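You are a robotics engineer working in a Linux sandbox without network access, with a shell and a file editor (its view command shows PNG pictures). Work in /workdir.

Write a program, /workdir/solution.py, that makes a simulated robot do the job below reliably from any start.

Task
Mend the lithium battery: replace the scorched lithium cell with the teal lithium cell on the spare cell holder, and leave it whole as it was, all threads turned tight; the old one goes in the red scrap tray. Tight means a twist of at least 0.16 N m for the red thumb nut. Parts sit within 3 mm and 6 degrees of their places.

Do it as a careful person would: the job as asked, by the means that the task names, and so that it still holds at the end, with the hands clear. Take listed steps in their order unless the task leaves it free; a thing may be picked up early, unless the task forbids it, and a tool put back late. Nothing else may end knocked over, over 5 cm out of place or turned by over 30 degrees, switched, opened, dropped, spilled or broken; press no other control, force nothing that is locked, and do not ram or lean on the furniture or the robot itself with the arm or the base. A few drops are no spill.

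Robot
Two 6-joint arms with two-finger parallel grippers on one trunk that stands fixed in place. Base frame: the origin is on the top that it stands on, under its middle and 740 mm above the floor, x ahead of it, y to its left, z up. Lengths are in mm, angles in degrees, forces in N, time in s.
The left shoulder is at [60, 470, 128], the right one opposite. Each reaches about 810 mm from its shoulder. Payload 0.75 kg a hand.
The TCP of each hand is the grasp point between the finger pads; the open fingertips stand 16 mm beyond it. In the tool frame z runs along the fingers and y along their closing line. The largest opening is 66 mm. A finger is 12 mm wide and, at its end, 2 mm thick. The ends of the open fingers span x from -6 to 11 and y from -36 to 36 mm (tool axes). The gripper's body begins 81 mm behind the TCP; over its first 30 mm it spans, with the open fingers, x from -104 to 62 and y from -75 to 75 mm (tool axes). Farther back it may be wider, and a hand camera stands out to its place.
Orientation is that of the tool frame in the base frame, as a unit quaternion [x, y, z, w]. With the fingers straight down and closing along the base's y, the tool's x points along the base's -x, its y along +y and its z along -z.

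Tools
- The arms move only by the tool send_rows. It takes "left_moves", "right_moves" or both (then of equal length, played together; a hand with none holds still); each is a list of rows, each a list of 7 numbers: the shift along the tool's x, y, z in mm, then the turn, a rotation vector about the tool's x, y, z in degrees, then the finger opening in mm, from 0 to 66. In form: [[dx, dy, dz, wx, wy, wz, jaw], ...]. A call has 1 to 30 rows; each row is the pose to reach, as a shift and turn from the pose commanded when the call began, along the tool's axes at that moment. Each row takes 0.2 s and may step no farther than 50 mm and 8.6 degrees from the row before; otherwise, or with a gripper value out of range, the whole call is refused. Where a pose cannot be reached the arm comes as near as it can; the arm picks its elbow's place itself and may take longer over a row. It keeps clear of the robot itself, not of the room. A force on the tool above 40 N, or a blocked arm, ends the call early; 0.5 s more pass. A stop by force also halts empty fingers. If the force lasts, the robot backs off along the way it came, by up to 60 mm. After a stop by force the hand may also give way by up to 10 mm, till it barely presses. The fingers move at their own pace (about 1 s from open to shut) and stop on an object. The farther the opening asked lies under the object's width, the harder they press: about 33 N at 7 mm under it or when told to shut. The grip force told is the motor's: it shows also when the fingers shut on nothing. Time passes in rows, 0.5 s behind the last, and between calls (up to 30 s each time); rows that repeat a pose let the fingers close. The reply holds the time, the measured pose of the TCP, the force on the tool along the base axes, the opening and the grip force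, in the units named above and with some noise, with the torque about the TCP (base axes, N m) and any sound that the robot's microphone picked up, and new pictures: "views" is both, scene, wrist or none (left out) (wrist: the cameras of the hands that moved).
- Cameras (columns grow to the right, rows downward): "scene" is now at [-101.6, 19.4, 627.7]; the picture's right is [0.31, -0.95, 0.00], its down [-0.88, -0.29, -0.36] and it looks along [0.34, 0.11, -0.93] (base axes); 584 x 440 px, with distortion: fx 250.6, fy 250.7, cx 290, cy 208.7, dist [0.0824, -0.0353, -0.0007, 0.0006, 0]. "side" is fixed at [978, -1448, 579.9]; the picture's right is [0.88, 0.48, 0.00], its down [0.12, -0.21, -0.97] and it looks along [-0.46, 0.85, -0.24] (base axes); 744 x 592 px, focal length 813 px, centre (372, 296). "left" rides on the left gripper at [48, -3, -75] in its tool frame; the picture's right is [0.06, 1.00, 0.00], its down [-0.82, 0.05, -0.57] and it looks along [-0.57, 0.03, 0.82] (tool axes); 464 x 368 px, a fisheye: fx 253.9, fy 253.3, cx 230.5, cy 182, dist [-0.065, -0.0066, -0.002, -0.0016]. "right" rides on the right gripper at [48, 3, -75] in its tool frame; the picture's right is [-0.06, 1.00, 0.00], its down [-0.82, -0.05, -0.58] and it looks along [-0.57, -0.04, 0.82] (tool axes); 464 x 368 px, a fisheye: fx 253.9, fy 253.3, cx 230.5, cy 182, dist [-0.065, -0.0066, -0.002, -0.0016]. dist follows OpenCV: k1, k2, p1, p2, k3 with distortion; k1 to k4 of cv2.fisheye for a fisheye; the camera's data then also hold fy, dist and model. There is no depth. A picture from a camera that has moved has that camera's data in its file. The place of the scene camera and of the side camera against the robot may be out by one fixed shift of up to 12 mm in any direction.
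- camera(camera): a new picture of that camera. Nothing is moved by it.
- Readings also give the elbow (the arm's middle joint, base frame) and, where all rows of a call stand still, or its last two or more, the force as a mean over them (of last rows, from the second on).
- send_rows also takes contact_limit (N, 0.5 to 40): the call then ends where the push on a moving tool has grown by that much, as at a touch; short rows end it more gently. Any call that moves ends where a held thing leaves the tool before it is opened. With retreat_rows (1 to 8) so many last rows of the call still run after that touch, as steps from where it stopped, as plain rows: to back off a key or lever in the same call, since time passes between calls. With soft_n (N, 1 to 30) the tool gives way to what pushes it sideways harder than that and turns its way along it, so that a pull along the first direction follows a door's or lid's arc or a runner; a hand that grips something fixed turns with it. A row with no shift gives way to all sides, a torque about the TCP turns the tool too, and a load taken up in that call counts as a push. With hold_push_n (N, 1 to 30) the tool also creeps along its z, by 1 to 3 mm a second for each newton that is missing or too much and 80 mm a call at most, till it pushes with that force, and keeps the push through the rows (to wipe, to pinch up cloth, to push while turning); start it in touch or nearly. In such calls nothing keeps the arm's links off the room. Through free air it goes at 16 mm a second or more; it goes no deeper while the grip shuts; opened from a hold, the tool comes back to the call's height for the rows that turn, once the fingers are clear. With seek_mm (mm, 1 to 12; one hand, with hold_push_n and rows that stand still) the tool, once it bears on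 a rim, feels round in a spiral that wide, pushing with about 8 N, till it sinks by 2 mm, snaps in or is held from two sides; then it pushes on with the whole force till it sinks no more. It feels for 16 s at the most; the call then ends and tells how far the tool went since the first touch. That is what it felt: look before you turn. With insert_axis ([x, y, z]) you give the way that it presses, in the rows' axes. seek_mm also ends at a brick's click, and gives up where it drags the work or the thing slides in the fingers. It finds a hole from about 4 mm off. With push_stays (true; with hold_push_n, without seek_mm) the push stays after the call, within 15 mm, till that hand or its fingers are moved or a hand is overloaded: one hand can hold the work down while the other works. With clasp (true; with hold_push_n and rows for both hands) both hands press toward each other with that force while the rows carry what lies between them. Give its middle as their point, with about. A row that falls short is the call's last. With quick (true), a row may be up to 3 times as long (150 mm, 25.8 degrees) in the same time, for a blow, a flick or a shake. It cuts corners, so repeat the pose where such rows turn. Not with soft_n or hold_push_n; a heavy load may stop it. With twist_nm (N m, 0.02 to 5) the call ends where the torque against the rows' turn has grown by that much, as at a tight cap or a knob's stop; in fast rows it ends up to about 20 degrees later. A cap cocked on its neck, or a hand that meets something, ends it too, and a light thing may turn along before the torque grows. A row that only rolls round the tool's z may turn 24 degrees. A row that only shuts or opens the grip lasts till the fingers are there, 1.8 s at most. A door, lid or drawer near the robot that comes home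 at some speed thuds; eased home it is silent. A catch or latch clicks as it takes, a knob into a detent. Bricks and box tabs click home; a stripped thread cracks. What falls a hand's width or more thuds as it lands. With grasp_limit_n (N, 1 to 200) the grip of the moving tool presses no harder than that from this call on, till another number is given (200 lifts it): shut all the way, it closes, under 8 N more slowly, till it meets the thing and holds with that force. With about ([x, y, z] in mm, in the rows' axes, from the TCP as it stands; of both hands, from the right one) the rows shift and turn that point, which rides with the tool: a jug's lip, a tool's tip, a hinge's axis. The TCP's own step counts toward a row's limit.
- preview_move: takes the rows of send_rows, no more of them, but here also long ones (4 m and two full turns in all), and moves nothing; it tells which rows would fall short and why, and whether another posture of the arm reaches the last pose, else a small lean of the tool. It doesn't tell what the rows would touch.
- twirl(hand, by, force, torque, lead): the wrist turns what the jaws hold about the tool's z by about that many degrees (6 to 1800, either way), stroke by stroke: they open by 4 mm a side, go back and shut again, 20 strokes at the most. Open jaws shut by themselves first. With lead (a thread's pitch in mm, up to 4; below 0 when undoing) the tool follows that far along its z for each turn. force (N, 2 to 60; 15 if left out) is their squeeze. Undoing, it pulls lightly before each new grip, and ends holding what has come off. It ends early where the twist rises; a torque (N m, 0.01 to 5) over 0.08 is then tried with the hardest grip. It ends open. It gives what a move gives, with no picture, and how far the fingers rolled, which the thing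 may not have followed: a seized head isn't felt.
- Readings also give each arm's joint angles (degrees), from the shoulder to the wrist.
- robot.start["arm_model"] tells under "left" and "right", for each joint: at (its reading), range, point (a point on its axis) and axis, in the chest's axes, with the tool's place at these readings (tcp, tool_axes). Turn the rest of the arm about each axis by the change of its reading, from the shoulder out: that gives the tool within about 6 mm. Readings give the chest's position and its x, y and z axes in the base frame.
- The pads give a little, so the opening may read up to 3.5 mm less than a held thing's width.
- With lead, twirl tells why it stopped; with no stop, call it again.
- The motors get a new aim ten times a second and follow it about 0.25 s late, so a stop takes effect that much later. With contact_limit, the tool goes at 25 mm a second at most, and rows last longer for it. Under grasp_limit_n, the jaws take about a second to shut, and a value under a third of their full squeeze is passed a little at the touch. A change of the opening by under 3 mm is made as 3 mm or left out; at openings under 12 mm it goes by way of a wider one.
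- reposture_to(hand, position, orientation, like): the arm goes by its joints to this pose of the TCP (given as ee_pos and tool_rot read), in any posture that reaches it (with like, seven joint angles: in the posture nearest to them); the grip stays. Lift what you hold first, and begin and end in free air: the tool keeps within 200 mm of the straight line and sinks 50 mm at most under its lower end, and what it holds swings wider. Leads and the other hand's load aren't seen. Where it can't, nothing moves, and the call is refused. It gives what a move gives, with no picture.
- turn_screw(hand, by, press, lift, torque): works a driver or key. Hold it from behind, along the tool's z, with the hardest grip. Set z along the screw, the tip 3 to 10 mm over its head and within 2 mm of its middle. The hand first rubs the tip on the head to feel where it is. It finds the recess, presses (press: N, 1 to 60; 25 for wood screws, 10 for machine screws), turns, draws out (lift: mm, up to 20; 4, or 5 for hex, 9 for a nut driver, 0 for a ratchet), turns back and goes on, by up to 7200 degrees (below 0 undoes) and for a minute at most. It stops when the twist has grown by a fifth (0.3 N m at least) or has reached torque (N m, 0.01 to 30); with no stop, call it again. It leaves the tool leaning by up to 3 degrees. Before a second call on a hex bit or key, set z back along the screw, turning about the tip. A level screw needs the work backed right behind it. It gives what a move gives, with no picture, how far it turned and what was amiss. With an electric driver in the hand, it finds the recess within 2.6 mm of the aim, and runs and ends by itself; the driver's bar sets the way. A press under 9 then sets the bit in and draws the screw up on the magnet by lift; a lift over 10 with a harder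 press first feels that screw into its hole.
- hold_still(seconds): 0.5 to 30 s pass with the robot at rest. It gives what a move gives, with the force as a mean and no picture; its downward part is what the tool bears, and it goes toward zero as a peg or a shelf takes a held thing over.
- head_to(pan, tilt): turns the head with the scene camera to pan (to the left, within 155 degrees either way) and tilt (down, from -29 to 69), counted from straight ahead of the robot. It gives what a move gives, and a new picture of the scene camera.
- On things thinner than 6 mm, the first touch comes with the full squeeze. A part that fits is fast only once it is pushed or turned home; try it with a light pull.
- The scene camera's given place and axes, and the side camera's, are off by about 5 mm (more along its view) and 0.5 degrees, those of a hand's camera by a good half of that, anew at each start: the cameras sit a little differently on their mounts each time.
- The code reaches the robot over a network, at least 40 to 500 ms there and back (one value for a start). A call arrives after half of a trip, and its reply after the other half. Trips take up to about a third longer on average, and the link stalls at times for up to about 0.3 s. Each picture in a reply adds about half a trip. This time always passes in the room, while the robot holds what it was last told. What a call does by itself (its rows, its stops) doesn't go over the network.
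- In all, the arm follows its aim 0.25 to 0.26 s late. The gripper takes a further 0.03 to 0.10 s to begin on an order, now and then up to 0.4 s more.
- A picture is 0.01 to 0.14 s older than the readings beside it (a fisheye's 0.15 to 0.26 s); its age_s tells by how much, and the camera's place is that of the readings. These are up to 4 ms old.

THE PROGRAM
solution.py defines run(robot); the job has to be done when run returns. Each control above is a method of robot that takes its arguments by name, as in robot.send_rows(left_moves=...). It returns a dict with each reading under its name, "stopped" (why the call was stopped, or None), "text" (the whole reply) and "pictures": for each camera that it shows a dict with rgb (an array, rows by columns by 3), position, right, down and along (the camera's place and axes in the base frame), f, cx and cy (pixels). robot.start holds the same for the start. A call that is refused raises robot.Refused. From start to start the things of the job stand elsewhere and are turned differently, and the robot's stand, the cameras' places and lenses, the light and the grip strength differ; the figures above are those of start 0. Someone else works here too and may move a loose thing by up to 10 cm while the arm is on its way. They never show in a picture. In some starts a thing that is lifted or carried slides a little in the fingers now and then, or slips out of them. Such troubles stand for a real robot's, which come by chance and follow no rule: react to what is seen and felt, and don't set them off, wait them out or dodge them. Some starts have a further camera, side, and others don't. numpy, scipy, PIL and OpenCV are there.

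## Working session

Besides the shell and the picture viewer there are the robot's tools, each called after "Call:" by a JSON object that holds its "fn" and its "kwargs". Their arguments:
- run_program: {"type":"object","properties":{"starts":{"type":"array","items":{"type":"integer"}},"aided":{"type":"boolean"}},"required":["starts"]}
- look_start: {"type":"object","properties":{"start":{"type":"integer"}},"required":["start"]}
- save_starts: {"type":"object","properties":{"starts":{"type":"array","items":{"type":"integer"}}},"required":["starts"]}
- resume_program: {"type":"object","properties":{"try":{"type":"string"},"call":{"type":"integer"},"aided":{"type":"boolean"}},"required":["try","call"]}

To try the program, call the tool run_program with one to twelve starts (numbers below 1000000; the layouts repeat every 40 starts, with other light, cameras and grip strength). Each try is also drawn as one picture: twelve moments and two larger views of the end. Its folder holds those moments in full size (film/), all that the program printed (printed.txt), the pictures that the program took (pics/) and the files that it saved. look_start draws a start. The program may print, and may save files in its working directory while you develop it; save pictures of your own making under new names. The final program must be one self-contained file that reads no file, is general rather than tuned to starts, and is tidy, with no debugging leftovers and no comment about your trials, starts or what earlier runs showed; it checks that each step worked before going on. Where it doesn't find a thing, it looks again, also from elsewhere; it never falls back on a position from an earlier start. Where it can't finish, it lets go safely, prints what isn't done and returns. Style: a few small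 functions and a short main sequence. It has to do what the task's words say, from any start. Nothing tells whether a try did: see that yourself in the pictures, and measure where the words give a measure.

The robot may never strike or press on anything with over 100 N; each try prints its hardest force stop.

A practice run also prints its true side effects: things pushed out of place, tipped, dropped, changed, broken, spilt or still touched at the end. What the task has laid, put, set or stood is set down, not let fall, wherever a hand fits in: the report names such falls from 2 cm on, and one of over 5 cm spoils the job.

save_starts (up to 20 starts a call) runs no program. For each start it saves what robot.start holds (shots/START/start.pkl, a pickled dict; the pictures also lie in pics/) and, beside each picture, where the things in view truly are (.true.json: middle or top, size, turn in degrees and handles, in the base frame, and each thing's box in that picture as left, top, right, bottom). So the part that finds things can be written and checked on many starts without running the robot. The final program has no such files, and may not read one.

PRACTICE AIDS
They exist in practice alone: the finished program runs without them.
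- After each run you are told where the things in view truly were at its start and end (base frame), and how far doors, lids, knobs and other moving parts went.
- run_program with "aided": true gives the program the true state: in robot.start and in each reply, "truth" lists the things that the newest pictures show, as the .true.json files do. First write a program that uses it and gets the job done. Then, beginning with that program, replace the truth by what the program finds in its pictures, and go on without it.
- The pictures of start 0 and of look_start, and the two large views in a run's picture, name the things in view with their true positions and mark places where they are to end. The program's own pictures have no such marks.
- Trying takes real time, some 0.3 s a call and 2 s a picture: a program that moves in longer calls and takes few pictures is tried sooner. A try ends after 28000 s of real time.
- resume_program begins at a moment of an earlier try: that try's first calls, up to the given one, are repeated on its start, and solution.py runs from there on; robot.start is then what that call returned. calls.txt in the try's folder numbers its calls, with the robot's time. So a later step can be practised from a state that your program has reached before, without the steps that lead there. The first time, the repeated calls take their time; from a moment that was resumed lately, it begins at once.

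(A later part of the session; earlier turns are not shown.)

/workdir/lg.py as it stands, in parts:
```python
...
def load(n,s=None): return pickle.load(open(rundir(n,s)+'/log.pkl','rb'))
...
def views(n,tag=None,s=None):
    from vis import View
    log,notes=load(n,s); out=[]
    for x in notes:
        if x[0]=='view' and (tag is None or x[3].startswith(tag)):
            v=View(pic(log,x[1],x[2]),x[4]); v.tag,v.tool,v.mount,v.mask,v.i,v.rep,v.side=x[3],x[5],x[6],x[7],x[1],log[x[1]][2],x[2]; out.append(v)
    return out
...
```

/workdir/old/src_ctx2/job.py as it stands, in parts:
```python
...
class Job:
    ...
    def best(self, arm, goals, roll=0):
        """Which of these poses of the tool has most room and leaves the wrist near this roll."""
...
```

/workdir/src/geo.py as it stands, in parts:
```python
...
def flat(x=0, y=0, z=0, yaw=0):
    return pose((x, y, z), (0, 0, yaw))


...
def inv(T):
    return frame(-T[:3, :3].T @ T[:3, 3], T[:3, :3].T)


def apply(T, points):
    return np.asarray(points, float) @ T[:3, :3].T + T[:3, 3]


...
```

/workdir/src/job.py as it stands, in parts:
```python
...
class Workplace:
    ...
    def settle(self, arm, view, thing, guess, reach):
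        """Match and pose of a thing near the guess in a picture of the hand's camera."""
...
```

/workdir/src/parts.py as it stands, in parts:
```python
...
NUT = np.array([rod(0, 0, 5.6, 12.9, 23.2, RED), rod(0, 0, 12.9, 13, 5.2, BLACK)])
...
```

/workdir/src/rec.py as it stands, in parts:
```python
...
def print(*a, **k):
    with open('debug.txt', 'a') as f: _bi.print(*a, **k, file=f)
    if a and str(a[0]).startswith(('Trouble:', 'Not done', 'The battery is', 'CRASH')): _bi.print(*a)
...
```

```bash
cd /workdir && cat > t51.py <<'E'
import sys
from lg import *
from job import *
for s in map(int,sys.argv[2:]):
    log,notes=load(int(sys.argv[1]),s); out=''
    for v in views(int(sys.argv[1]),'stroke',s):
        g=flat(*v.tool[:2,3],v.tool[2,3]-19.5)
        m,T=best(v.settle(NUT,g,r,0) for r in (3,8))
        p=apply(inv(v.tool),apply(T,[0,0,9]))
        j=v.i+1
        while abs(log[j][1][v.side+'_moves'][-1][5])<30 and j<v.i+6: j+=1
        turn=log[j][1][v.side+'_moves'][-1][5]
        if turn>0: out+='%s(%.1f %.1f)%s%s '%(v.side[0],p[0],p[1],'m'*(j-v.i-1),'!%.1f\n   '%log[j][2][v.side+'_width'] if log[j][2]['stopped'] else '')
    print(s,out)
E
python3 t51.py 45 69 63 52 50 46 80
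```

```text
69 r(-1.4 -1.6) r(-1.4 -1.6) r(-0.9 -0.5) r(-0.9 -0.5) r(-0.8 -0.4) r(-0.8 -0.4) r(-0.7 -0.6) r(-0.7 -0.6) r(-0.6 -0.2) r(-0.6 -0.2) r(-0.9 -0.2) r(-0.9 -0.2) r(-0.8 0.5)!22.3
    r(-0.8 0.5)!22.3
    l(-1.2 0.2) l(-1.2 0.2) l(-0.9 0.5) l(-0.9 0.5) l(-1.6 0.8) l(-1.6 0.8) l(-1.5 0.1) l(-1.5 0.1) l(-1.3 0.4) l(-1.3 0.4) l(-1.3 1.4)!22.5
    l(-1.3 1.4)!22.5
    l(-0.7 1.9)mmm!20.2
    l(-0.7 1.9)mmm!20.2
    l(0.7 -5.0)mm l(0.7 -5.0)mm l(-0.8 0.2) l(-0.8 0.2) l(-0.3 0.8) l(-0.3 0.8) l(-1.0 0.1) l(-1.0 0.1) l(-1.0 1.1) l(-1.0 1.1) l(-1.2 0.9) l(-1.2 0.9) l(-1.5 1.2)!22.3
    l(-1.5 1.2)!22.3
    l(-0.8 2.1)mmm!19.7
    l(-0.8 2.1)mmm!19.7
    l(-2.9 -6.1)mm l(-2.9 -6.1)mm l(-1.5 -1.1) l(-1.5 -1.1) l(-1.8 -0.4) l(-1.8 -0.4) l(-0.7 -0.8) l(-0.7 -0.8) l(-0.5 -0.3) l(-0.5 -0.3) l(-0.2 -0.6) l(-0.2 -0.6) l(-0.1 0.2) l(-0.1 0.2) l(0.7 -1.2)!22.3
    l(0.7 -1.2)!22.3
    
63 l(-0.6 0.1) l(-0.6 0.1) l(-0.5 -0.1) l(-0.5 -0.1) l(-0.3 0.4) l(-0.3 0.4) l(0.4 0.3) l(0.4 0.3) l(0.6 0.4) l(0.6 0.4) l(0.2 0.4)!22.6
    l(0.2 0.4)!22.6
    l(0.6 0.3)!22.3
    l(0.6 0.3)!22.3
    l(0.2 -0.0) l(0.2 -0.0) l(0.2 0.7) l(0.2 0.7) l(0.5 1.0) l(0.5 1.0) l(0.1 0.2) l(0.1 0.2) l(-0.1 0.6)mm l(-0.1 0.6)mm l(-1.4 0.8) l(-1.4 0.8) l(-1.8 1.4)m!22.3
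    l(-1.8 1.4)m!22.3
    
52 r(-1.1 -1.2) r(-1.1 -1.2) r(-0.7 -1.1) r(-0.7 -1.1) r(0.2 -1.3) r(0.2 -1.3) r(-0.5 -0.8) r(-0.5 -0.8) r(-0.5 -0.3) r(-0.5 -0.3) r(-2.3 0.3)!22.2
    r(-2.3 0.3)!22.2
    l(0.1 -0.2) l(0.1 -0.2) l(0.1 0.6) l(0.1 0.6) l(0.4 0.0) l(0.4 0.0) l(0.4 0.4) l(0.4 0.4) l(0.1 0.9)m l(0.1 0.9)m l(-0.3 0.6)!22.2
    l(-0.3 0.6)!22.2
    
50 r(-1.3 0.6)m r(-1.3 0.6)m r(-0.2 -0.4) r(-0.2 -0.4) r(0.2 -0.1) r(0.2 -0.1) r(0.5 -0.1) r(0.5 -0.1) r(0.4 -0.1) r(0.4 -0.1) r(0.2 0.2) r(0.2 0.2) r(-0.4 0.0)mm!22.1
    r(-0.4 0.0)mm!22.1
    l(-0.3 0.6) l(-0.3 0.6) l(-1.3 -0.5) l(-1.3 -0.5) l(-1.5 0.2) l(-1.5 0.2) l(-1.8 1.0) l(-1.8 1.0) l(-0.6 1.3) l(-0.6 1.3) l(-0.6 0.7) l(-0.6 0.7) l(0.4 1.2)m!22.1
    l(0.4 1.2)m!22.1
    
46 l(-0.4 0.1)m l(-0.4 0.1)m l(-0.7 0.1) l(-0.7 0.1) l(-0.9 -0.1) l(-0.9 -0.1) l(-0.0 0.3) l(-0.0 0.3) l(-0.2 -0.1) l(-0.2 -0.1) l(-0.8 -0.3) l(-0.8 -0.3) l(-0.3 -0.1)!22.7
    l(-0.3 -0.1)!22.7
    l(-2.1 0.7)mm l(-2.1 0.7)mm l(-1.0 -0.1) l(-1.0 -0.1) l(-2.1 1.3)mm l(-2.1 1.3)mm l(0.3 -0.4) l(0.3 -0.4) l(0.7 -0.4) l(0.7 -0.4) l(0.3 -0.2)!22.7
    l(0.3 -0.2)!22.7
    l(1.1 -0.1)mm!22.1
    l(1.1 -0.1)mm!22.1
    
80 l(-0.1 1.2) l(-0.1 1.2) l(1.0 0.7) l(1.0 0.7) l(0.3 0.5) l(0.3 0.5) l(0.7 0.4) l(0.7 0.4) l(0.4 0.4) l(0.4 0.4) l(0.4 1.0)mm l(0.4 1.0)mm l(0.9 0.7)!22.1
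    l(0.9 0.7)!22.1
    l(-0.9 -0.1) l(-0.9 -0.1) l(-1.9 1.5) l(-1.9 1.5) l(-1.3 1.3) l(-1.3 1.3) l(-2.3 0.8) l(-2.3 0.8) l(-2.0 2.5)mm l(-2.0 2.5)mm l(-0.5 0.5) l(-0.5 0.5) l(-0.0 -0.2)!22.4
    l(-0.0 -0.2)!22.4
    
```

```bash
cd /workdir && wc -l src/*.py && cat src/job.py
```

```text
   272 src/arm.py
    39 src/base0.py
    28 src/bundle.py
    45 src/cam.py
    11 src/exp10.py
    33 src/exp11.py
    45 src/exp12.py
    19 src/exp13.py
    16 src/exp14.py
    37 src/exp15.py
    22 src/exp16.py
    28 src/exp2.py
    33 src/exp3.py
    12 src/exp4.py
    16 src/exp5.py
    26 src/exp6.py
    18 src/exp7.py
    21 src/exp8.py
    23 src/exp9.py
    20 src/fit0.py
    80 src/fit1.py
    84 src/geo.py
   588 src/job.py
    25 src/kin0.py
    15 src/parts.py
    86 src/rec.py
     1 src/saved.py
    89 src/scene.py
   204 src/vis.py
  1936 total
from arm import *
# ---------------------------------------------------------------- the things of the job

BODY = np.r_[grid([-104, -60, -20, 20, 62], [-75, -38, 0, 38, 75], [-81]), grid([62], [0], [-62, -140, -200]),
             grid([-130], [-25, 25], [-135])]
FINGERS = np.array([(x, side * y, z) for side in (1, -1) for x, y, z in ((2, 2, 16), (2, 14, -10), (2, 40, -45))])
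LYING = pose((32.5, 0, 9), (0, -90, 0))
REVERSED = pose((0, 0, 65), (180, 0, 0))
ACROSS = pose((9, 0, 38), (0, 90, 0)) @ DOWN
ASLANT = pose((10.5, 0, 56), (0, 60, 0)) @ DOWN @ flat(yaw=180)
THREAD_START, OVER_POSTS = 100.3, 114


class Part:
    """A thing with its pose T, which is None while it sits at its seat in the battery.

    Its foot meets guides at the heights of the gates. It is taken at grip above the foot, where it has that width."""

    def __init__(self, name, shape, seat=(0, 0, 0), gates=(), grip=0, width=0, play=18):
        self.name, self.shape, self.seat, self.gates, self.grip, self.width = name, shape, pose(seat), gates, grip, width
        self.T, self.opening, self.round, self.is_cell = None, width + play, shape[0, 0] > 0, shape is CELL
        self.least_match = .3 if self.is_cell else .5

    def lies(self):
        return self.T is not None and self.T[2, 2] < .5

    def look(self, T):
        """Its shape as it shows in a pose: a lying cell is lit along its side, and its ends mirror the bench."""
        if T[2, 2] > .5:
            return self.shape
        return np.array([rod(0, 0, 0, 65, 17.5, 1.35 * self.shape[0, 7:])] + [rod(0, 0, z, z + .1, 15.5, BENCH) for z in (-.1, 65)])

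    def grasps(self):
        """Poses of the tool, in the part's frame, in which it can be taken from above."""
        if self.lies():
            return [ACROSS, REVERSED @ ACROSS]
        return [flat(0, 0, self.grip, yaw) @ DOWN for yaw in range(0, 360, 20 if self.round and self.T is not None else 180)]


class Workplace:
    """Where everything is, and the ways of finding that out."""

    def __init__(self, robot):
        self.robot, self.arms, self.offset = robot, [Arm(robot, side) for side in ('left', 'right')], np.eye(4)
        *self.cells, self.spare = [Part('cell', CELL, (x, 0, 8), (73, 24, 16), 54, 18) for x in (*SOCKETS, 0)]
        self.spare.name = 'spare cell'
        self.hood = Part('hood', HOOD, (0, 0, 60), (104, 68), 32, 41)
        self.layers = [Part('spacer', SPACER, (0, 0, 64), (104, 72), 19, 30),
                       Part('board', BOARD, (0, 0, 73), (104, 81), 25, 18, play=7), self.hood]
        self.nuts = [Part('nut', NUT, (x, 0, 96), (104,), 19.5, 23, play=11) for x in (60, -60)]
        self.parts = self.cells + self.layers + self.nuts
        self.battery, self.tray, self.shunned = Part('battery', BASE), Part('tray', TRAY), []
        self.restack()

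    def stack(self, without=None):
        return np.vstack([BASE] + [shifted(p.shape, p.seat[:3, 3]) for p in self.parts if p.T is None and p is not without])

    def restack(self):
        self.battery.shape = self.stack()

    def place(self, part):
        return self.battery.T @ part.seat if part.T is None else part.T

    def loose(self):
        """Everything that is known to stand on the bench by itself."""
        things = {self.battery, self.tray, self.spare, *self.parts} - {arm.held for arm in self.arms}
        return [thing for thing in things if thing.T is not None]

    def bodies(self):
        return [(thing.shape, thing.T) for thing in self.loose()]

    def nearest(self, T):
        return min(self.arms, key=lambda arm: arm.excess(T[:3, 3]))

    def travel(self, arm, goal):
        self.clear_away(arm)
        arm.travel(goal)

    def clear_away(self, but=None):
        for arm in self.arms:
            if arm is not but and norm(gap(arm.home, arm.T)) > 60:
                arm.travel(arm.home)

    def rate(self, arm, goal, roll=0):
        """How good a pose of the tool is: much room round the hand, and the wrist near this roll."""
        q = arm.joints_for(goal)
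        if q is None or arm.joints_for(arm.within_reach(raised(goal, 35))) is None:
            return -999
        return min(self.bench.room(apply(goal, BODY)), 30) - abs(q[[3, 5]] - [0, roll]).sum() / 15

    def facing(self, arm, T, height, yaws=range(0, 360, 30)):
        """The place of T, turned by whichever of the yaws suits the hand that high above it."""
        options = [flat(*T[:2, 3], 0, yaw_of(T) + yaw) for yaw in yaws]
        return max(options, key=lambda option: self.rate(arm, arm.within_reach(raised(option, height) @ DOWN)))

    def look_at(self, arm, T, height, back):
        """A picture from the hand's camera, taken that far back from a place along its x, or as near as can be."""
        eye = arm.within_reach(flat(*T[:2, 3], height, yaw_of(T)) @ pose((48 - back, 0, 0))) @ pose((-48, 0, 0))
        arm.jaw = 0 if arm.held else 66
        self.travel(arm, flat(*eye[:3, 3], bearing(T[:3, 3] - eye[:3, 3])) @ pose((48, 0, 0)) @ DOWN)
        return arm.view()

    def survey(self, pan=0):
        """Maps the bench from the scene camera, with the arms out of its way."""
        self.clear_away()
        view = View(self.robot.head_to(pan=pan, tilt=66)['pictures']['scene'])
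        view.T = self.offset @ view.T
        posts = [] if self.battery.T is None else [(POSTS, self.battery.T)]
        self.bench = Bench(view, self.bodies() + posts)
        REC.notes.append(('survey', len(REC.log) - 1, view.T, [(thing.shape, thing.T) for thing in self.loose()]))  #DEV
        return view

    def guesses(self, view, thing, allowed=True):
        """Score and likeliest pose in a picture for each way in which a thing can rest."""
        allowed = allowed & (self.bench.space[..., 25] > 0)
        for other in self.loose():
            if other is not thing:
                allowed &= covered(apply(other.T, corners(other.shape))) == 0
        rests = ((np.eye(4), 45), (LYING, 12)) if thing.is_cell else ((np.eye(4), 16),)
        return [find(view, thing.shape, rest, ring, allowed) for rest, ring in rests]

    def sightings(self, thing):
        """Where the scene camera takes a thing to be, likeliest pose first, for each turn of the head."""
        for pan in (0, 35, -35):
            view = self.survey(pan)
            guesses = sorted(self.guesses(view, thing), key=lambda guess: -guess[0])
            print('scene', thing.name, [(round(float(s), 2), T[:3, 3]) for s, T in guesses])  #DEV
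            if guesses[0][0] > (.15 if thing.round else .5):
                yield [T if thing.round else view.settle(thing.shape, T, 24, 90)[1] for _, T in guesses]

    def confirm(self, thing, near, hints=()):
        """Looks for a thing round a place with a hand's camera, and notes its pose if it is there."""
        arm = self.nearest(near)
        REC.tag = 'confirm ' + thing.name  #DEV
        view = self.look_at(arm, self.facing(arm, near, 230), 230, 65)
        guesses = [(score, T) for score, T in self.guesses(view, thing, norm(MAP - near[:2, 3]) < 130) if score > .35]
        guesses += [(.3, T) for T in hints if T[2, 2] > .5]
        fits = [(score, *self.settle(arm, view, thing, T, 25)) for score, T in guesses]
        print('   confirm', thing.name, [(round(float(s), 2), round(float(m), 2), T[:3, 3]) for s, m, T in fits], REC.brief(thing.name, near))  #DEV
        fits = [(score + match, T) for score, match, T in fits if match > thing.least_match]
        if fits:
            T = best(fits)[1]
            turned = not thing.round and T[:3, 0] @ (T if thing is self.tray else self.place(thing))[:3, 0] < 0
            thing.T = T @ flat(yaw=180 * turned)
            self.restack()
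        return bool(fits)

    def search(self, thing):
        """Finds a thing anywhere on the bench: from the head first, then by going over it with the hands."""
        if any(self.confirm(thing, hints[0], hints) for hints in self.sightings(thing)):
            return
        last = (self.battery.T if thing.T is None else thing.T)[:2, 3]
        places = [place for place in grid(range(0, 400, 110), range(-330, 331, 165)) if self.bench.room(np.array([[*place, 200]])) > 90]
        if not any(self.confirm(thing, flat(*place)) for place in [last] + sorted(places, key=lambda place: norm(place - last))):
            raise Trouble('the %s is nowhere to be seen' % thing.name, thing)

    def settle(self, arm, view, thing, guess, reach):
        """Match and pose of a thing near the guess in a picture of the hand's camera."""
        shape, others = thing.look(guess), [(arm.held.shape, arm.T @ arm.hold)] if arm.held else []
        lies = guess[2, 2] < .5
        turn, rise = reach / 2 if lies or not thing.round else 0, .01 if lies or thing is self.battery else 2
        fits = [view.settle(shape, guess, reach * share, turn * share, others, rise) for share in (.25, 1)]
        if thing is self.hood or thing is self.battery and self.hood.T is None:
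            fits += [view.settle(shape, best(fits)[1] @ flat(slot), 0, turn, others, rise) for slot in (7, -7)]
        REC.notes.append(('fit', len(REC.log) - 1, shape, guess, best(fits)[1], reach, turn, others, best(fits)[0]))  #DEV
        return best(fits)

    def sight(self, arm, part, reach):
        """Corrects the pose of a part, or of the battery that it sits in, from the hand's camera."""
        thing = self.battery if part.T is None else part
        REC.tag = 'sight %s %d' % (part.name, reach)  #DEV
        match, T = self.settle(arm, arm.view(), thing, thing.T, reach)
        print('  ', REC.tag, thing.name, gap(T, thing.T)[[0, 1, 2, 5]], '%.2f' % match)  #DEV
        if match < thing.least_match:
            raise Trouble('the %s is not where it was' % thing.name, thing)
        thing.T = T

    def check_hold(self, arm):
        """Measures how the held part sits in the fingers; tells whether that could be seen."""
        def fit(slide):
            tool = arm.T @ to_pose(slide)
            return view.fit(part.look(guess), tool @ arm.hold, tool, 3, 1, [5, 2, 4, 2, 5, 2], self.bodies())

        REC.tag = 'hold ' + arm.held.name  #DEV
        part, view, guess = arm.held, arm.view(), arm.T @ arm.hold
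        match, T = fit(np.zeros(6))
        if match < .55:
            slid = best(map(fit, grid([-6, 0, 6], [0], span(12, 6), [0], span(15, 15), [0])))
            print('   slid %.2f %.2f' % (match, slid[0]), to_vector(inv(guess) @ slid[1]))  #DEV
            match, T = best([(match, T), (slid[0] - .1, slid[1])])
        before, after = (view.pixels(apply(inv(view.T) @ P, corners(part.shape))) for P in (guess, T))
        print('  ', REC.tag, to_vector(inv(guess) @ T), 'z %.1f' % (inv(arm.T) @ T)[2, 3], '%.2f' % match, arm.width, 'px %.1f' % norm(after - before).max(), REC.off(part, T))  #DEV
        REC.notes.append(('hold', len(REC.log) - 1, part.look(guess), guess, T, self.bodies(), match))  #DEV
        if match > .45 and norm(after - before).max() > 1.2:
            arm.hold = inv(arm.T) @ T
        return match > .45

    def find_plus_end(self, arm):
        """Tells by its pale ring whether the near end of a cell held across is the plus end, and notes which is."""
        REC.tag = 'ends'  #DEV
        view, near = arm.view(), arm.hold if arm.hold[0, 2] > 0 else arm.hold @ REVERSED
        ring = view.sample(view.pixels(apply(inv(arm.mount) @ near, grid([0], [-5.7, 5.7], 65 + span(2, .25)))))
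        redness = tint(ring)[:, 0].reshape(2, -1).max(1).min() - np.median(tint(view.image[view.mask > 0])[:, 0])
        print('   redness %.2f' % redness)  #DEV
        arm.hold = near if redness > .03 else near @ REVERSED

    def check_seat(self, arm, part):
        """Makes sure that a part sits in its place in the battery."""
        self.sight(arm, part, 30 if part in self.nuts else 6)
        REC.tag = 'seat ' + part.name  #DEV
        view, seat, others = arm.view(), self.place(part), [(self.stack(without=part), self.battery.T)]
        starts = [raised(seat, height) for height in (0, 7, 14)]
        match, T = best(view.fit(part.shape, start, start, 3, 0, [3, 3, 3, 1, 2, 2], others) for start in starts)
        print('  ', REC.tag, to_vector(inv(seat) @ T), '%.2f' % match, REC.off(part, T))  #DEV
        REC.notes.append(('hold', len(REC.log) - 1, part.shape, seat, T, others, match))  #DEV
        if match < .5 or norm(gap(T, seat)[:3]) > 3:
            raise Trouble('the %s does not sit in its place' % part.name)

    def calibrate(self, arm, doubt):
        """Learns an arm's errors by looking at the battery from several sides."""
        arm.find_mount()
        guess, sights, shape, slack = self.battery.T, [], self.battery.shape, [30, 30, 10, 4, 4, 8]
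        heading = yaw_of(self.facing(arm, guess, 200, (0, 180)))
        for swing, height, back in ((0, 206, 67), (0, 161, 57), (60, 196, 37), (-60, 196, 37), (0, 246, 105)):
            REC.tag = 'cal'  #DEV
            view = self.look_at(arm, flat(*self.battery.T[:3, 3], heading + swing), height, back)
            T = view.fit(shape, self.battery.T, raised(self.battery.T, 100), *((12, 4) if sights else (45, 10)), slack)[1]
            if not sights:
                tilted = [T @ pose((0, 0, 100), tilt) @ pose((0, 0, -100)) for tilt in grid(span(4.5, 4.5), span(4.5, 4.5), [0])]
                T = best(view.fit(shape, T, raised(T, 100), 3, 1, slack) for T in tilted)[1]
            match, T = view.fit(shape, T, T, 0, 0, slack)
            print('   cal', to_vector(inv(self.battery.T) @ T), '%.2f' % match)  #DEV
            sights.append((arm.q, inv(view.T) @ T, view.weight))
            if match < .5:
                raise Trouble('the battery is not where it was')
            self.battery.T, miss = arm.calibrate(sights, guess, doubt)
        print(arm.side, arm.errors, '%.2f' % miss)  #DEV
        if miss > 1.2:
            raise Trouble('the views of the battery do not agree')

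    def prepare(self):
        """Finds the battery, brings the arms and the scene camera to agree on it, and finds the tray and the spare."""
        self.battery.T = self.spot_battery()
        for arm, doubt in zip(sorted(self.arms, key=lambda arm: arm.excess(self.battery.T[:3, 3])), (20, 2)):
            self.calibrate(arm, doubt)
        self.offset = pose(self.battery.T[:3, 3] - self.spot_battery()[:3, 3]) @ self.offset
        print('offset', self.offset[:3, 3])  #DEV
        if norm(self.offset[:3, 3]) > 30:
< truncated lines 280-318 >
...t), above) @ grasp @ pose(turn=(0, lean, 0))

        places = [self.place(part)] + [self.battery.T @ part.seat] * (part in self.layers)
        grasp, arm.jaw = max(grasps, key=lambda grasp: sum(self.rate(arm, T @ grasp) for T in places)), 66
        self.travel(arm, goal() @ pose((25, 0, 0)))
        self.sight(arm, part, 25)
        lean = next((lean for lean in (0, 15, -15) if part.T is None or arm.reaches(goal(-5, lean))), 0)
        if lean: print('   lean', lean)  #DEV
        arm.jaw = part.opening
        arm.move(arm.within_reach(goal(32, lean)), 2.5)
        self.sight(arm, part, 5)
        arm.move(goal(14, lean), 1.5, 12)
        arm.move(goal(0, lean), 1.5, 8)
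        return lean

    def take(self, arm, part, grasps=None):
        """Closes the fingers on a part and draws it straight up, off its guides."""
        lean = self.approach(arm, part, grasps or part.grasps())
        T = self.unscrew(arm, part) if part in self.nuts and part.T is None else self.place(part)
        arm.grip(0)
        if abs(arm.width - part.width) > 5:
            raise Trouble('the fingers have missed the %s' % part.name, None if part.T is None else part)
        seated, start = part.T is None, arm.T
        part.T, arm.held, arm.hold = T, part, inv(arm.T) @ T
        self.restack()
        if seated and part is self.hood:
            # The board can cling to the hood's sleeves; it comes loose slowly and has to do so on the posts.
            arm.step(raised(start, 12), 6)
            arm.rest(25, 25)
        arm.step(raised(start, part.gates[0] + 8 - part.seat[2, 3] if seated else 25), 6)
        self.check_hold(arm)
        if lean:
            raise Trouble('the %s has to be taken again with the hand upright' % part.name)

    def bring(self, part, target):
        """Gets a part into a hand that reaches the target too, by way of the bench if need be; gives that arm."""
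        if part is self.spare and part.lies():
            self.stand_up(part)
        places = np.array([self.place(part)[:3, 3] + [0, 0, part.grip + (80 if part.T is None else 30)], target])
        arm = min(self.arms, key=lambda arm: arm.excess(places).max())
        if arm.excess(places).max() > 0:
            giver, arm = sorted(self.arms, key=lambda arm: arm.excess(places[0]))
            self.survey()
            self.take(giver, part)
            self.park(giver, arm)
        self.take(arm, part)
        return arm

    def let_go(self, arm, part, T):
        part.T, arm.held = T, None
        self.restack()
        arm.grip(part.opening)
        arm.step(arm.within_reach(raised(arm.T, 32)), 10)

    def set_down(self, arm, T):
        """Puts what an arm holds into a pose on the bench; a place where that fails is not tried again."""
        if T is None:
            raise Trouble('there is no room to put the %s down' % arm.held.name)
        self.shunned.append(T[:3, 3])
        self.travel(arm, T @ inv(arm.hold))
        arm.move(raised(T, 20) @ inv(arm.hold), 4)
        self.check_hold(arm)
        arm.move(raised(T, 6) @ inv(arm.hold), 2.5, 8)
        arm.step(raised(T, -1) @ inv(arm.hold), 3)
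        self.let_go(arm, arm.held, T)
        self.shunned.pop()

    def park(self, *arms):
        """Sets down what the first of the arms holds, where all of them reach it."""
        arm, part = arms[0], arms[0].held
        self.set_down(arm, self.spot(arms, part, LYING if arm.holds_across() else np.eye(4), [inv(arm.hold)])[1])
        self.sight(arm, part, 8)

    def stand_up(self, cell):
        """Lays a lying cell where the slanted hand gets at its plus end, and stands it on the other."""
        arm = self.nearest(cell.T)
        self.survey()
        self.take(arm, cell)
        self.find_plus_end(arm)
        self.set_down(arm, self.spot([arm], cell, LYING, [ASLANT, inv(arm.hold)])[1])
        self.take(arm, cell, [ASLANT])
        self.park(arm)

    def lower(self, arm, seat, bottom):
        """Lowers the held part past its gates to the bottom; tells whether it got there."""
        def goal(height):
            return raised(seat, height - arm.held.seat[2, 3]) @ inv(arm.hold)

        def height():
            return -gap(goal(0), arm.T)[2]

        for gate in arm.held.gates:
            if height() > gate + 4:
                arm.move(goal(gate + 4), .8, 6)
            before = to_vector(inv(seat) @ arm.T @ arm.hold)[:2]  #DEV
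            aim = max(gate - 9, bottom - 1)
            for _ in range(3):
                free = arm.step(goal(aim), 2)
                print('   gate', gate, before, to_vector(inv(seat) @ arm.T @ arm.hold)[[0, 1, 5]], 'at %.1f' % height(), REC.z(arm))  #DEV
                if not free or height() < (gate + aim) / 2 - .5:
                    break
            if height() > (gate + aim) / 2:
                return False
        self.check_hold(arm)
        return height() < bottom + 4.5

    def feel_hood(self, arm):
        """Measures how far down the held nut reaches by touching the hood below it."""
        start, ray, top = arm.T, arm.hold[:3, 3] - arm.mount[:3, 3], arm.held.seat[2, 3]
        for height, stride in ((4, 6), (-3.5, 2)):
            arm.step(raised(start, top + height - (start @ arm.hold)[2, 3]), stride)
        print('   feel %.1f' % ((arm.T @ arm.hold)[2, 3] - top))  #DEV
        arm.hold = pose(ray / ray[2] * ((arm.T @ arm.hold)[2, 3] + .3 - top)) @ arm.hold
        arm.step(start, 6)

    def insert(self, arm, bottom):
        """Brings the held part over the battery and down its guides until its foot is at the bottom."""
        def above(aside=(0, 0, 0)):
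            return arm.within_reach(self.battery.T @ pose(aside) @ raised(part.seat, OVER_POSTS - part.seat[2, 3]) @ inv(arm.hold))

        part, is_nut = arm.held, arm.held in self.nuts
        asides = [(0, side * 3.5 * part.shape[0, 5], 0) for side in (1, -1)]
        if part.round:
            seats = [flat(*part.seat[:3, 3], yaw - yaw_of(inv(arm.hold))) for yaw in range(0, 360, 20 if is_nut else 180)]
            part.seat = max(seats, key=lambda seat: self.rate(arm, self.battery.T @ seat @ inv(arm.hold), -120 * is_nut))
            asides = [(-part.seat[0, 3] / 2 if is_nut else -30 * (part.seat @ inv(arm.hold))[0, 0], 0, 0)]
        aside = max(asides, key=lambda aside: self.rate(arm, above(aside)))
        self.travel(arm, above(aside))
        self.sight(arm, self.battery, 25)
        for nudge in ((0, 0), (0, 0), (0, 0), (1.2, 0), (-1.2, 0), (0, 1.2), (0, -1.2)):
            arm.move(above(aside), 3)
            self.sight(arm, self.battery, 6)
            if not self.check_hold(arm) or abs(gap(above(), arm.T)[3:5]).max() > 25:
                raise Trouble('the %s has shifted in the fingers' % part.name)
            if is_nut:
                self.feel_hood(arm)
            arm.move(above(), 2)
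            if self.lower(arm, self.battery.T @ part.seat @ flat(*nudge), bottom):
                return
            arm.step(arm.within_reach(raised(arm.T, OVER_POSTS - (arm.T @ arm.hold)[2, 3])), 6)
        raise Trouble('the %s does not go into its place' % part.name)

    def stroke(self, arm, nut, T, sense, pace=23.5, **options):
        """Winds the open hand back, centres it on the nut at T and turns that; gives its new pose and the angle."""
        arm.roll(-sense * arm.leeway(-sense), nut.opening, views='wrist')
        REC.tag = 'stroke'  #DEV
        match, seen = best(arm.view().settle(NUT, T, reach, 0) for reach in (3, 8))
        if match < .45:
            raise Trouble('the nut is not between the fingers', self.battery)
        print('   off', gap(seen, T)[:3], end='')  #DEV
        T = flat(*(seen if norm(gap(seen, T)[:2]) > 2.5 else T)[:2, 3], seen[2, 3], yaw_of(arm.T))
        self.battery.T = flat(*gap(T, self.place(nut))[:2]) @ self.battery.T
        if norm(gap(raised(T, nut.grip), arm.T)[:3]) > 2:
            arm.move(raised(T, nut.grip) @ DOWN, 1.3)
        start = arm.q[5]
        arm.roll(sense * arm.leeway(sense), 0, pace, **options)
        print(' stroke %.0f z %.1f m %.2f w %.1f' % (arm.q[5] - start, T[2, 3], match, arm.width), '%.2f' % arm.twist(), REC.nut(T))  #DEV
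        return flat(*T[:3, 3], yaw_of(arm.T)), abs(arm.q[5] - start)

    def unscrew(self, arm, nut):
        """Turns a nut until it has risen off its thread; gives its pose."""
        T, total, rises = self.place(nut), 0, []
        while total < 4500:
            T, angle = self.stroke(arm, nut, T, -1)
            total += max(angle, 90)
            rises.append(T[2, 3] - nut.seat[2, 3])
            if total > 2200 and rises[-1] > (2.8 if rises[-1] - rises[-3] > .5 else 1.5):
                return T
        raise Trouble('the nut does not come off')

    def screw_on(self, arm, nut):
        """Starts the held nut on its thread and turns it until the twist, less the drag of the wrist, is tight."""
        arm.roll(arm.leeway(1), 0, twist_nm=.2)
        T, arm.held, nut.T, drags = flat(*(arm.T @ arm.hold)[:3, 3]), None, None, []
        self.restack()
        for _ in range(14):
            T = self.stroke(arm, nut, T, 1, 15, twist_nm=.15)[0]
            if not arm.reply['stopped']:
                drags.append(arm.twist())
            elif drags and arm.tighten(np.median(drags)) and T[2, 3] - self.battery.T[2, 3] < THREAD_START - 2:
                return
        raise Trouble('the nut does not come tight')

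    # ------------------------------------------------------------ steps

    def remove(self, part):
        """Takes a part off the battery, with the arm that has the best reach and room for it."""
        def merit(arm):
            excess = arm.excess(self.place(part)[:3, 3] * [1, 1, 0] + [0, 0, OVER_POSTS + 28])
            room = self.spot([arm], part, np.eye(4), part.grasps()[:1])[0] if excess < 0 else -999
            return min(room, 8) - excess / 20

        if part.T is None:
            self.survey()
            arm = max(self.arms, key=merit)
            self.take(arm, part)
            self.park(arm)

    def pick_out(self):
        """Finds the scorched cell in the opened battery."""
        arm = self.nearest(self.battery.T)
        view, greens = self.look_at(arm, self.facing(arm, self.battery.T, 150, (90, -90)), 150, 93), []
        match, T = self.settle(arm, view, self.battery, self.battery.T, 25)
        for cell in self.cells:
            pixels = view.pixels(apply(inv(view.T) @ T @ cell.seat, grid([-3, 0, 3], [0], [25, 35, 45])))
            greens.append(-np.median(tint(view.sample(pixels))[:, 0]))
        print('greens', np.array(greens), '%.2f' % match)  #DEV
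        if match < .33 or np.sort(greens)[1] - min(greens) < .3:
            raise Trouble('no cell looks scorched', self.battery)
        self.old = self.cells[int(np.argmin(greens))]
        self.old.name, self.old.shape, self.spare.seat = 'scorched cell', SCORCHED, self.old.seat
        self.parts.insert(0, self.spare)
        self.restack()

    def look_into_tray(self, arm):
        """Corrects the pose of the tray; tells whether something lies in it."""
        view = self.look_at(arm, self.facing(arm, self.tray.T, 190), 190, 45)
        self.sight(arm, self.tray, 30)
        pixels = view.pixels(apply(inv(view.T) @ self.tray.T, grid(span(54, 3), span(39, 3), [8])))
        print('   tray', np.mean((view.sample(pixels, likeness(view, RED))[:, 0] < .5) & view.shows(pixels)))  #DEV
        return np.mean((view.sample(pixels, likeness(view, RED))[:, 0] < .5) & view.shows(pixels)) > .04

    def scrap(self):
        """Lays the scorched cell into the tray."""
        self.survey()
        if self.old in self.loose() and self.look_into_tray(self.nearest(self.tray.T)):
            return
        arm = self.bring(self.old, self.tray.T[:3, 3] + [0, 0, 84])
        self.look_into_tray(arm)
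        slanted = [pose((25, 0, 12), (0, -55, 0)) @ flat(yaw=spin - yaw_of(inv(arm.hold))) for spin in (0, 180)]
        rests = [raised(LYING, 4)] if arm.holds_across() else slanted
        poses = [self.tray.T @ flat(yaw=yaw) @ rest for yaw in range(0, 360, 15) for rest in rests]
        print('   scrap rate %.1f' % max(self.rate(arm, T @ inv(arm.hold)) for T in poses))  #DEV
        self.set_down(arm, max(poses, key=lambda T: self.rate(arm, T @ inv(arm.hold))))
        if not self.look_into_tray(arm):
            raise Trouble('the scorched cell is not in the tray', self.old)

    def refit(self, part):
        arm = self.bring(part, apply(self.battery.T, [*part.seat[:2, 3], OVER_POSTS + min(part.grip, 28)]))
        self.insert(arm, THREAD_START if part in self.nuts else part.seat[2, 3])
        if part in self.nuts:
            self.screw_on(arm, part)
        self.let_go(arm, part, None)
        self.check_seat(arm, part)

    def recover(self, lost):
        """Frees and lifts the hands, and looks for what has gone astray."""
        for arm in self.arms:
            if arm.held and arm.held is lost:
                lost.T, arm.held = arm.T @ arm.hold, None
                if norm(gap(self.battery.T @ lost.seat, lost.T)[:2]) < 5:
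                    lost.T, lost = None, None
                self.restack()
            if not arm.held and arm.T[2, 3] < 200:
                arm.grip(min(arm.width + 18, 66))
                arm.step(arm.within_reach(raised(arm.T, 45)), 10)
        self.free_hands()
        if lost:
            self.search(lost)

    def attempt(self, step, *arguments):
        """Does a step, trying again from the state that a failure leaves; tells whether it worked."""
        trouble = None
        for _ in range(5):
            try:
                if trouble:
                    self.recover(trouble.thing)
                step(*arguments)
                return True
            except Trouble as error:
                print('Trouble:', error)
                print('   at call', REC.base + len(REC.log) - 1, 't=%.0f' % REC.last['time'])  #DEV
                trouble = error
        return False

    def free_hands(self):
        """Sets down whatever is held, and takes the hands away."""
        for arm in self.arms:
            if arm.held:
                self.survey()
                self.park(arm)
        self.clear_away()


def steps(job):
    outside_in = job.nuts + job.layers[::-1]
    return ([('find the things', job.prepare)]
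            + [('take off the ' + part.name, job.remove, part) for part in outside_in]
            + [('find the scorched cell', job.pick_out), ('put it into the tray', job.scrap)]
            + [('fit the ' + part.name, job.refit, part) for part in [job.spare] + outside_in[::-1]])


def run(robot):
    job = Job(robot)
    job, first = restore(robot, job)  #DEV
    todo = steps(job)
    todo = todo[first:]; count = len(steps(job))  #DEV
    while todo and job.attempt(*todo[0][1:]):
        todo.pop(0)
        state(job, count - len(todo), todo[0][0] if todo else 'end')  #DEV
    job.attempt(job.free_hands)
    print('Not done: ' + ', '.join(step[0] for step in todo) if todo else 'The battery is mended.')
```

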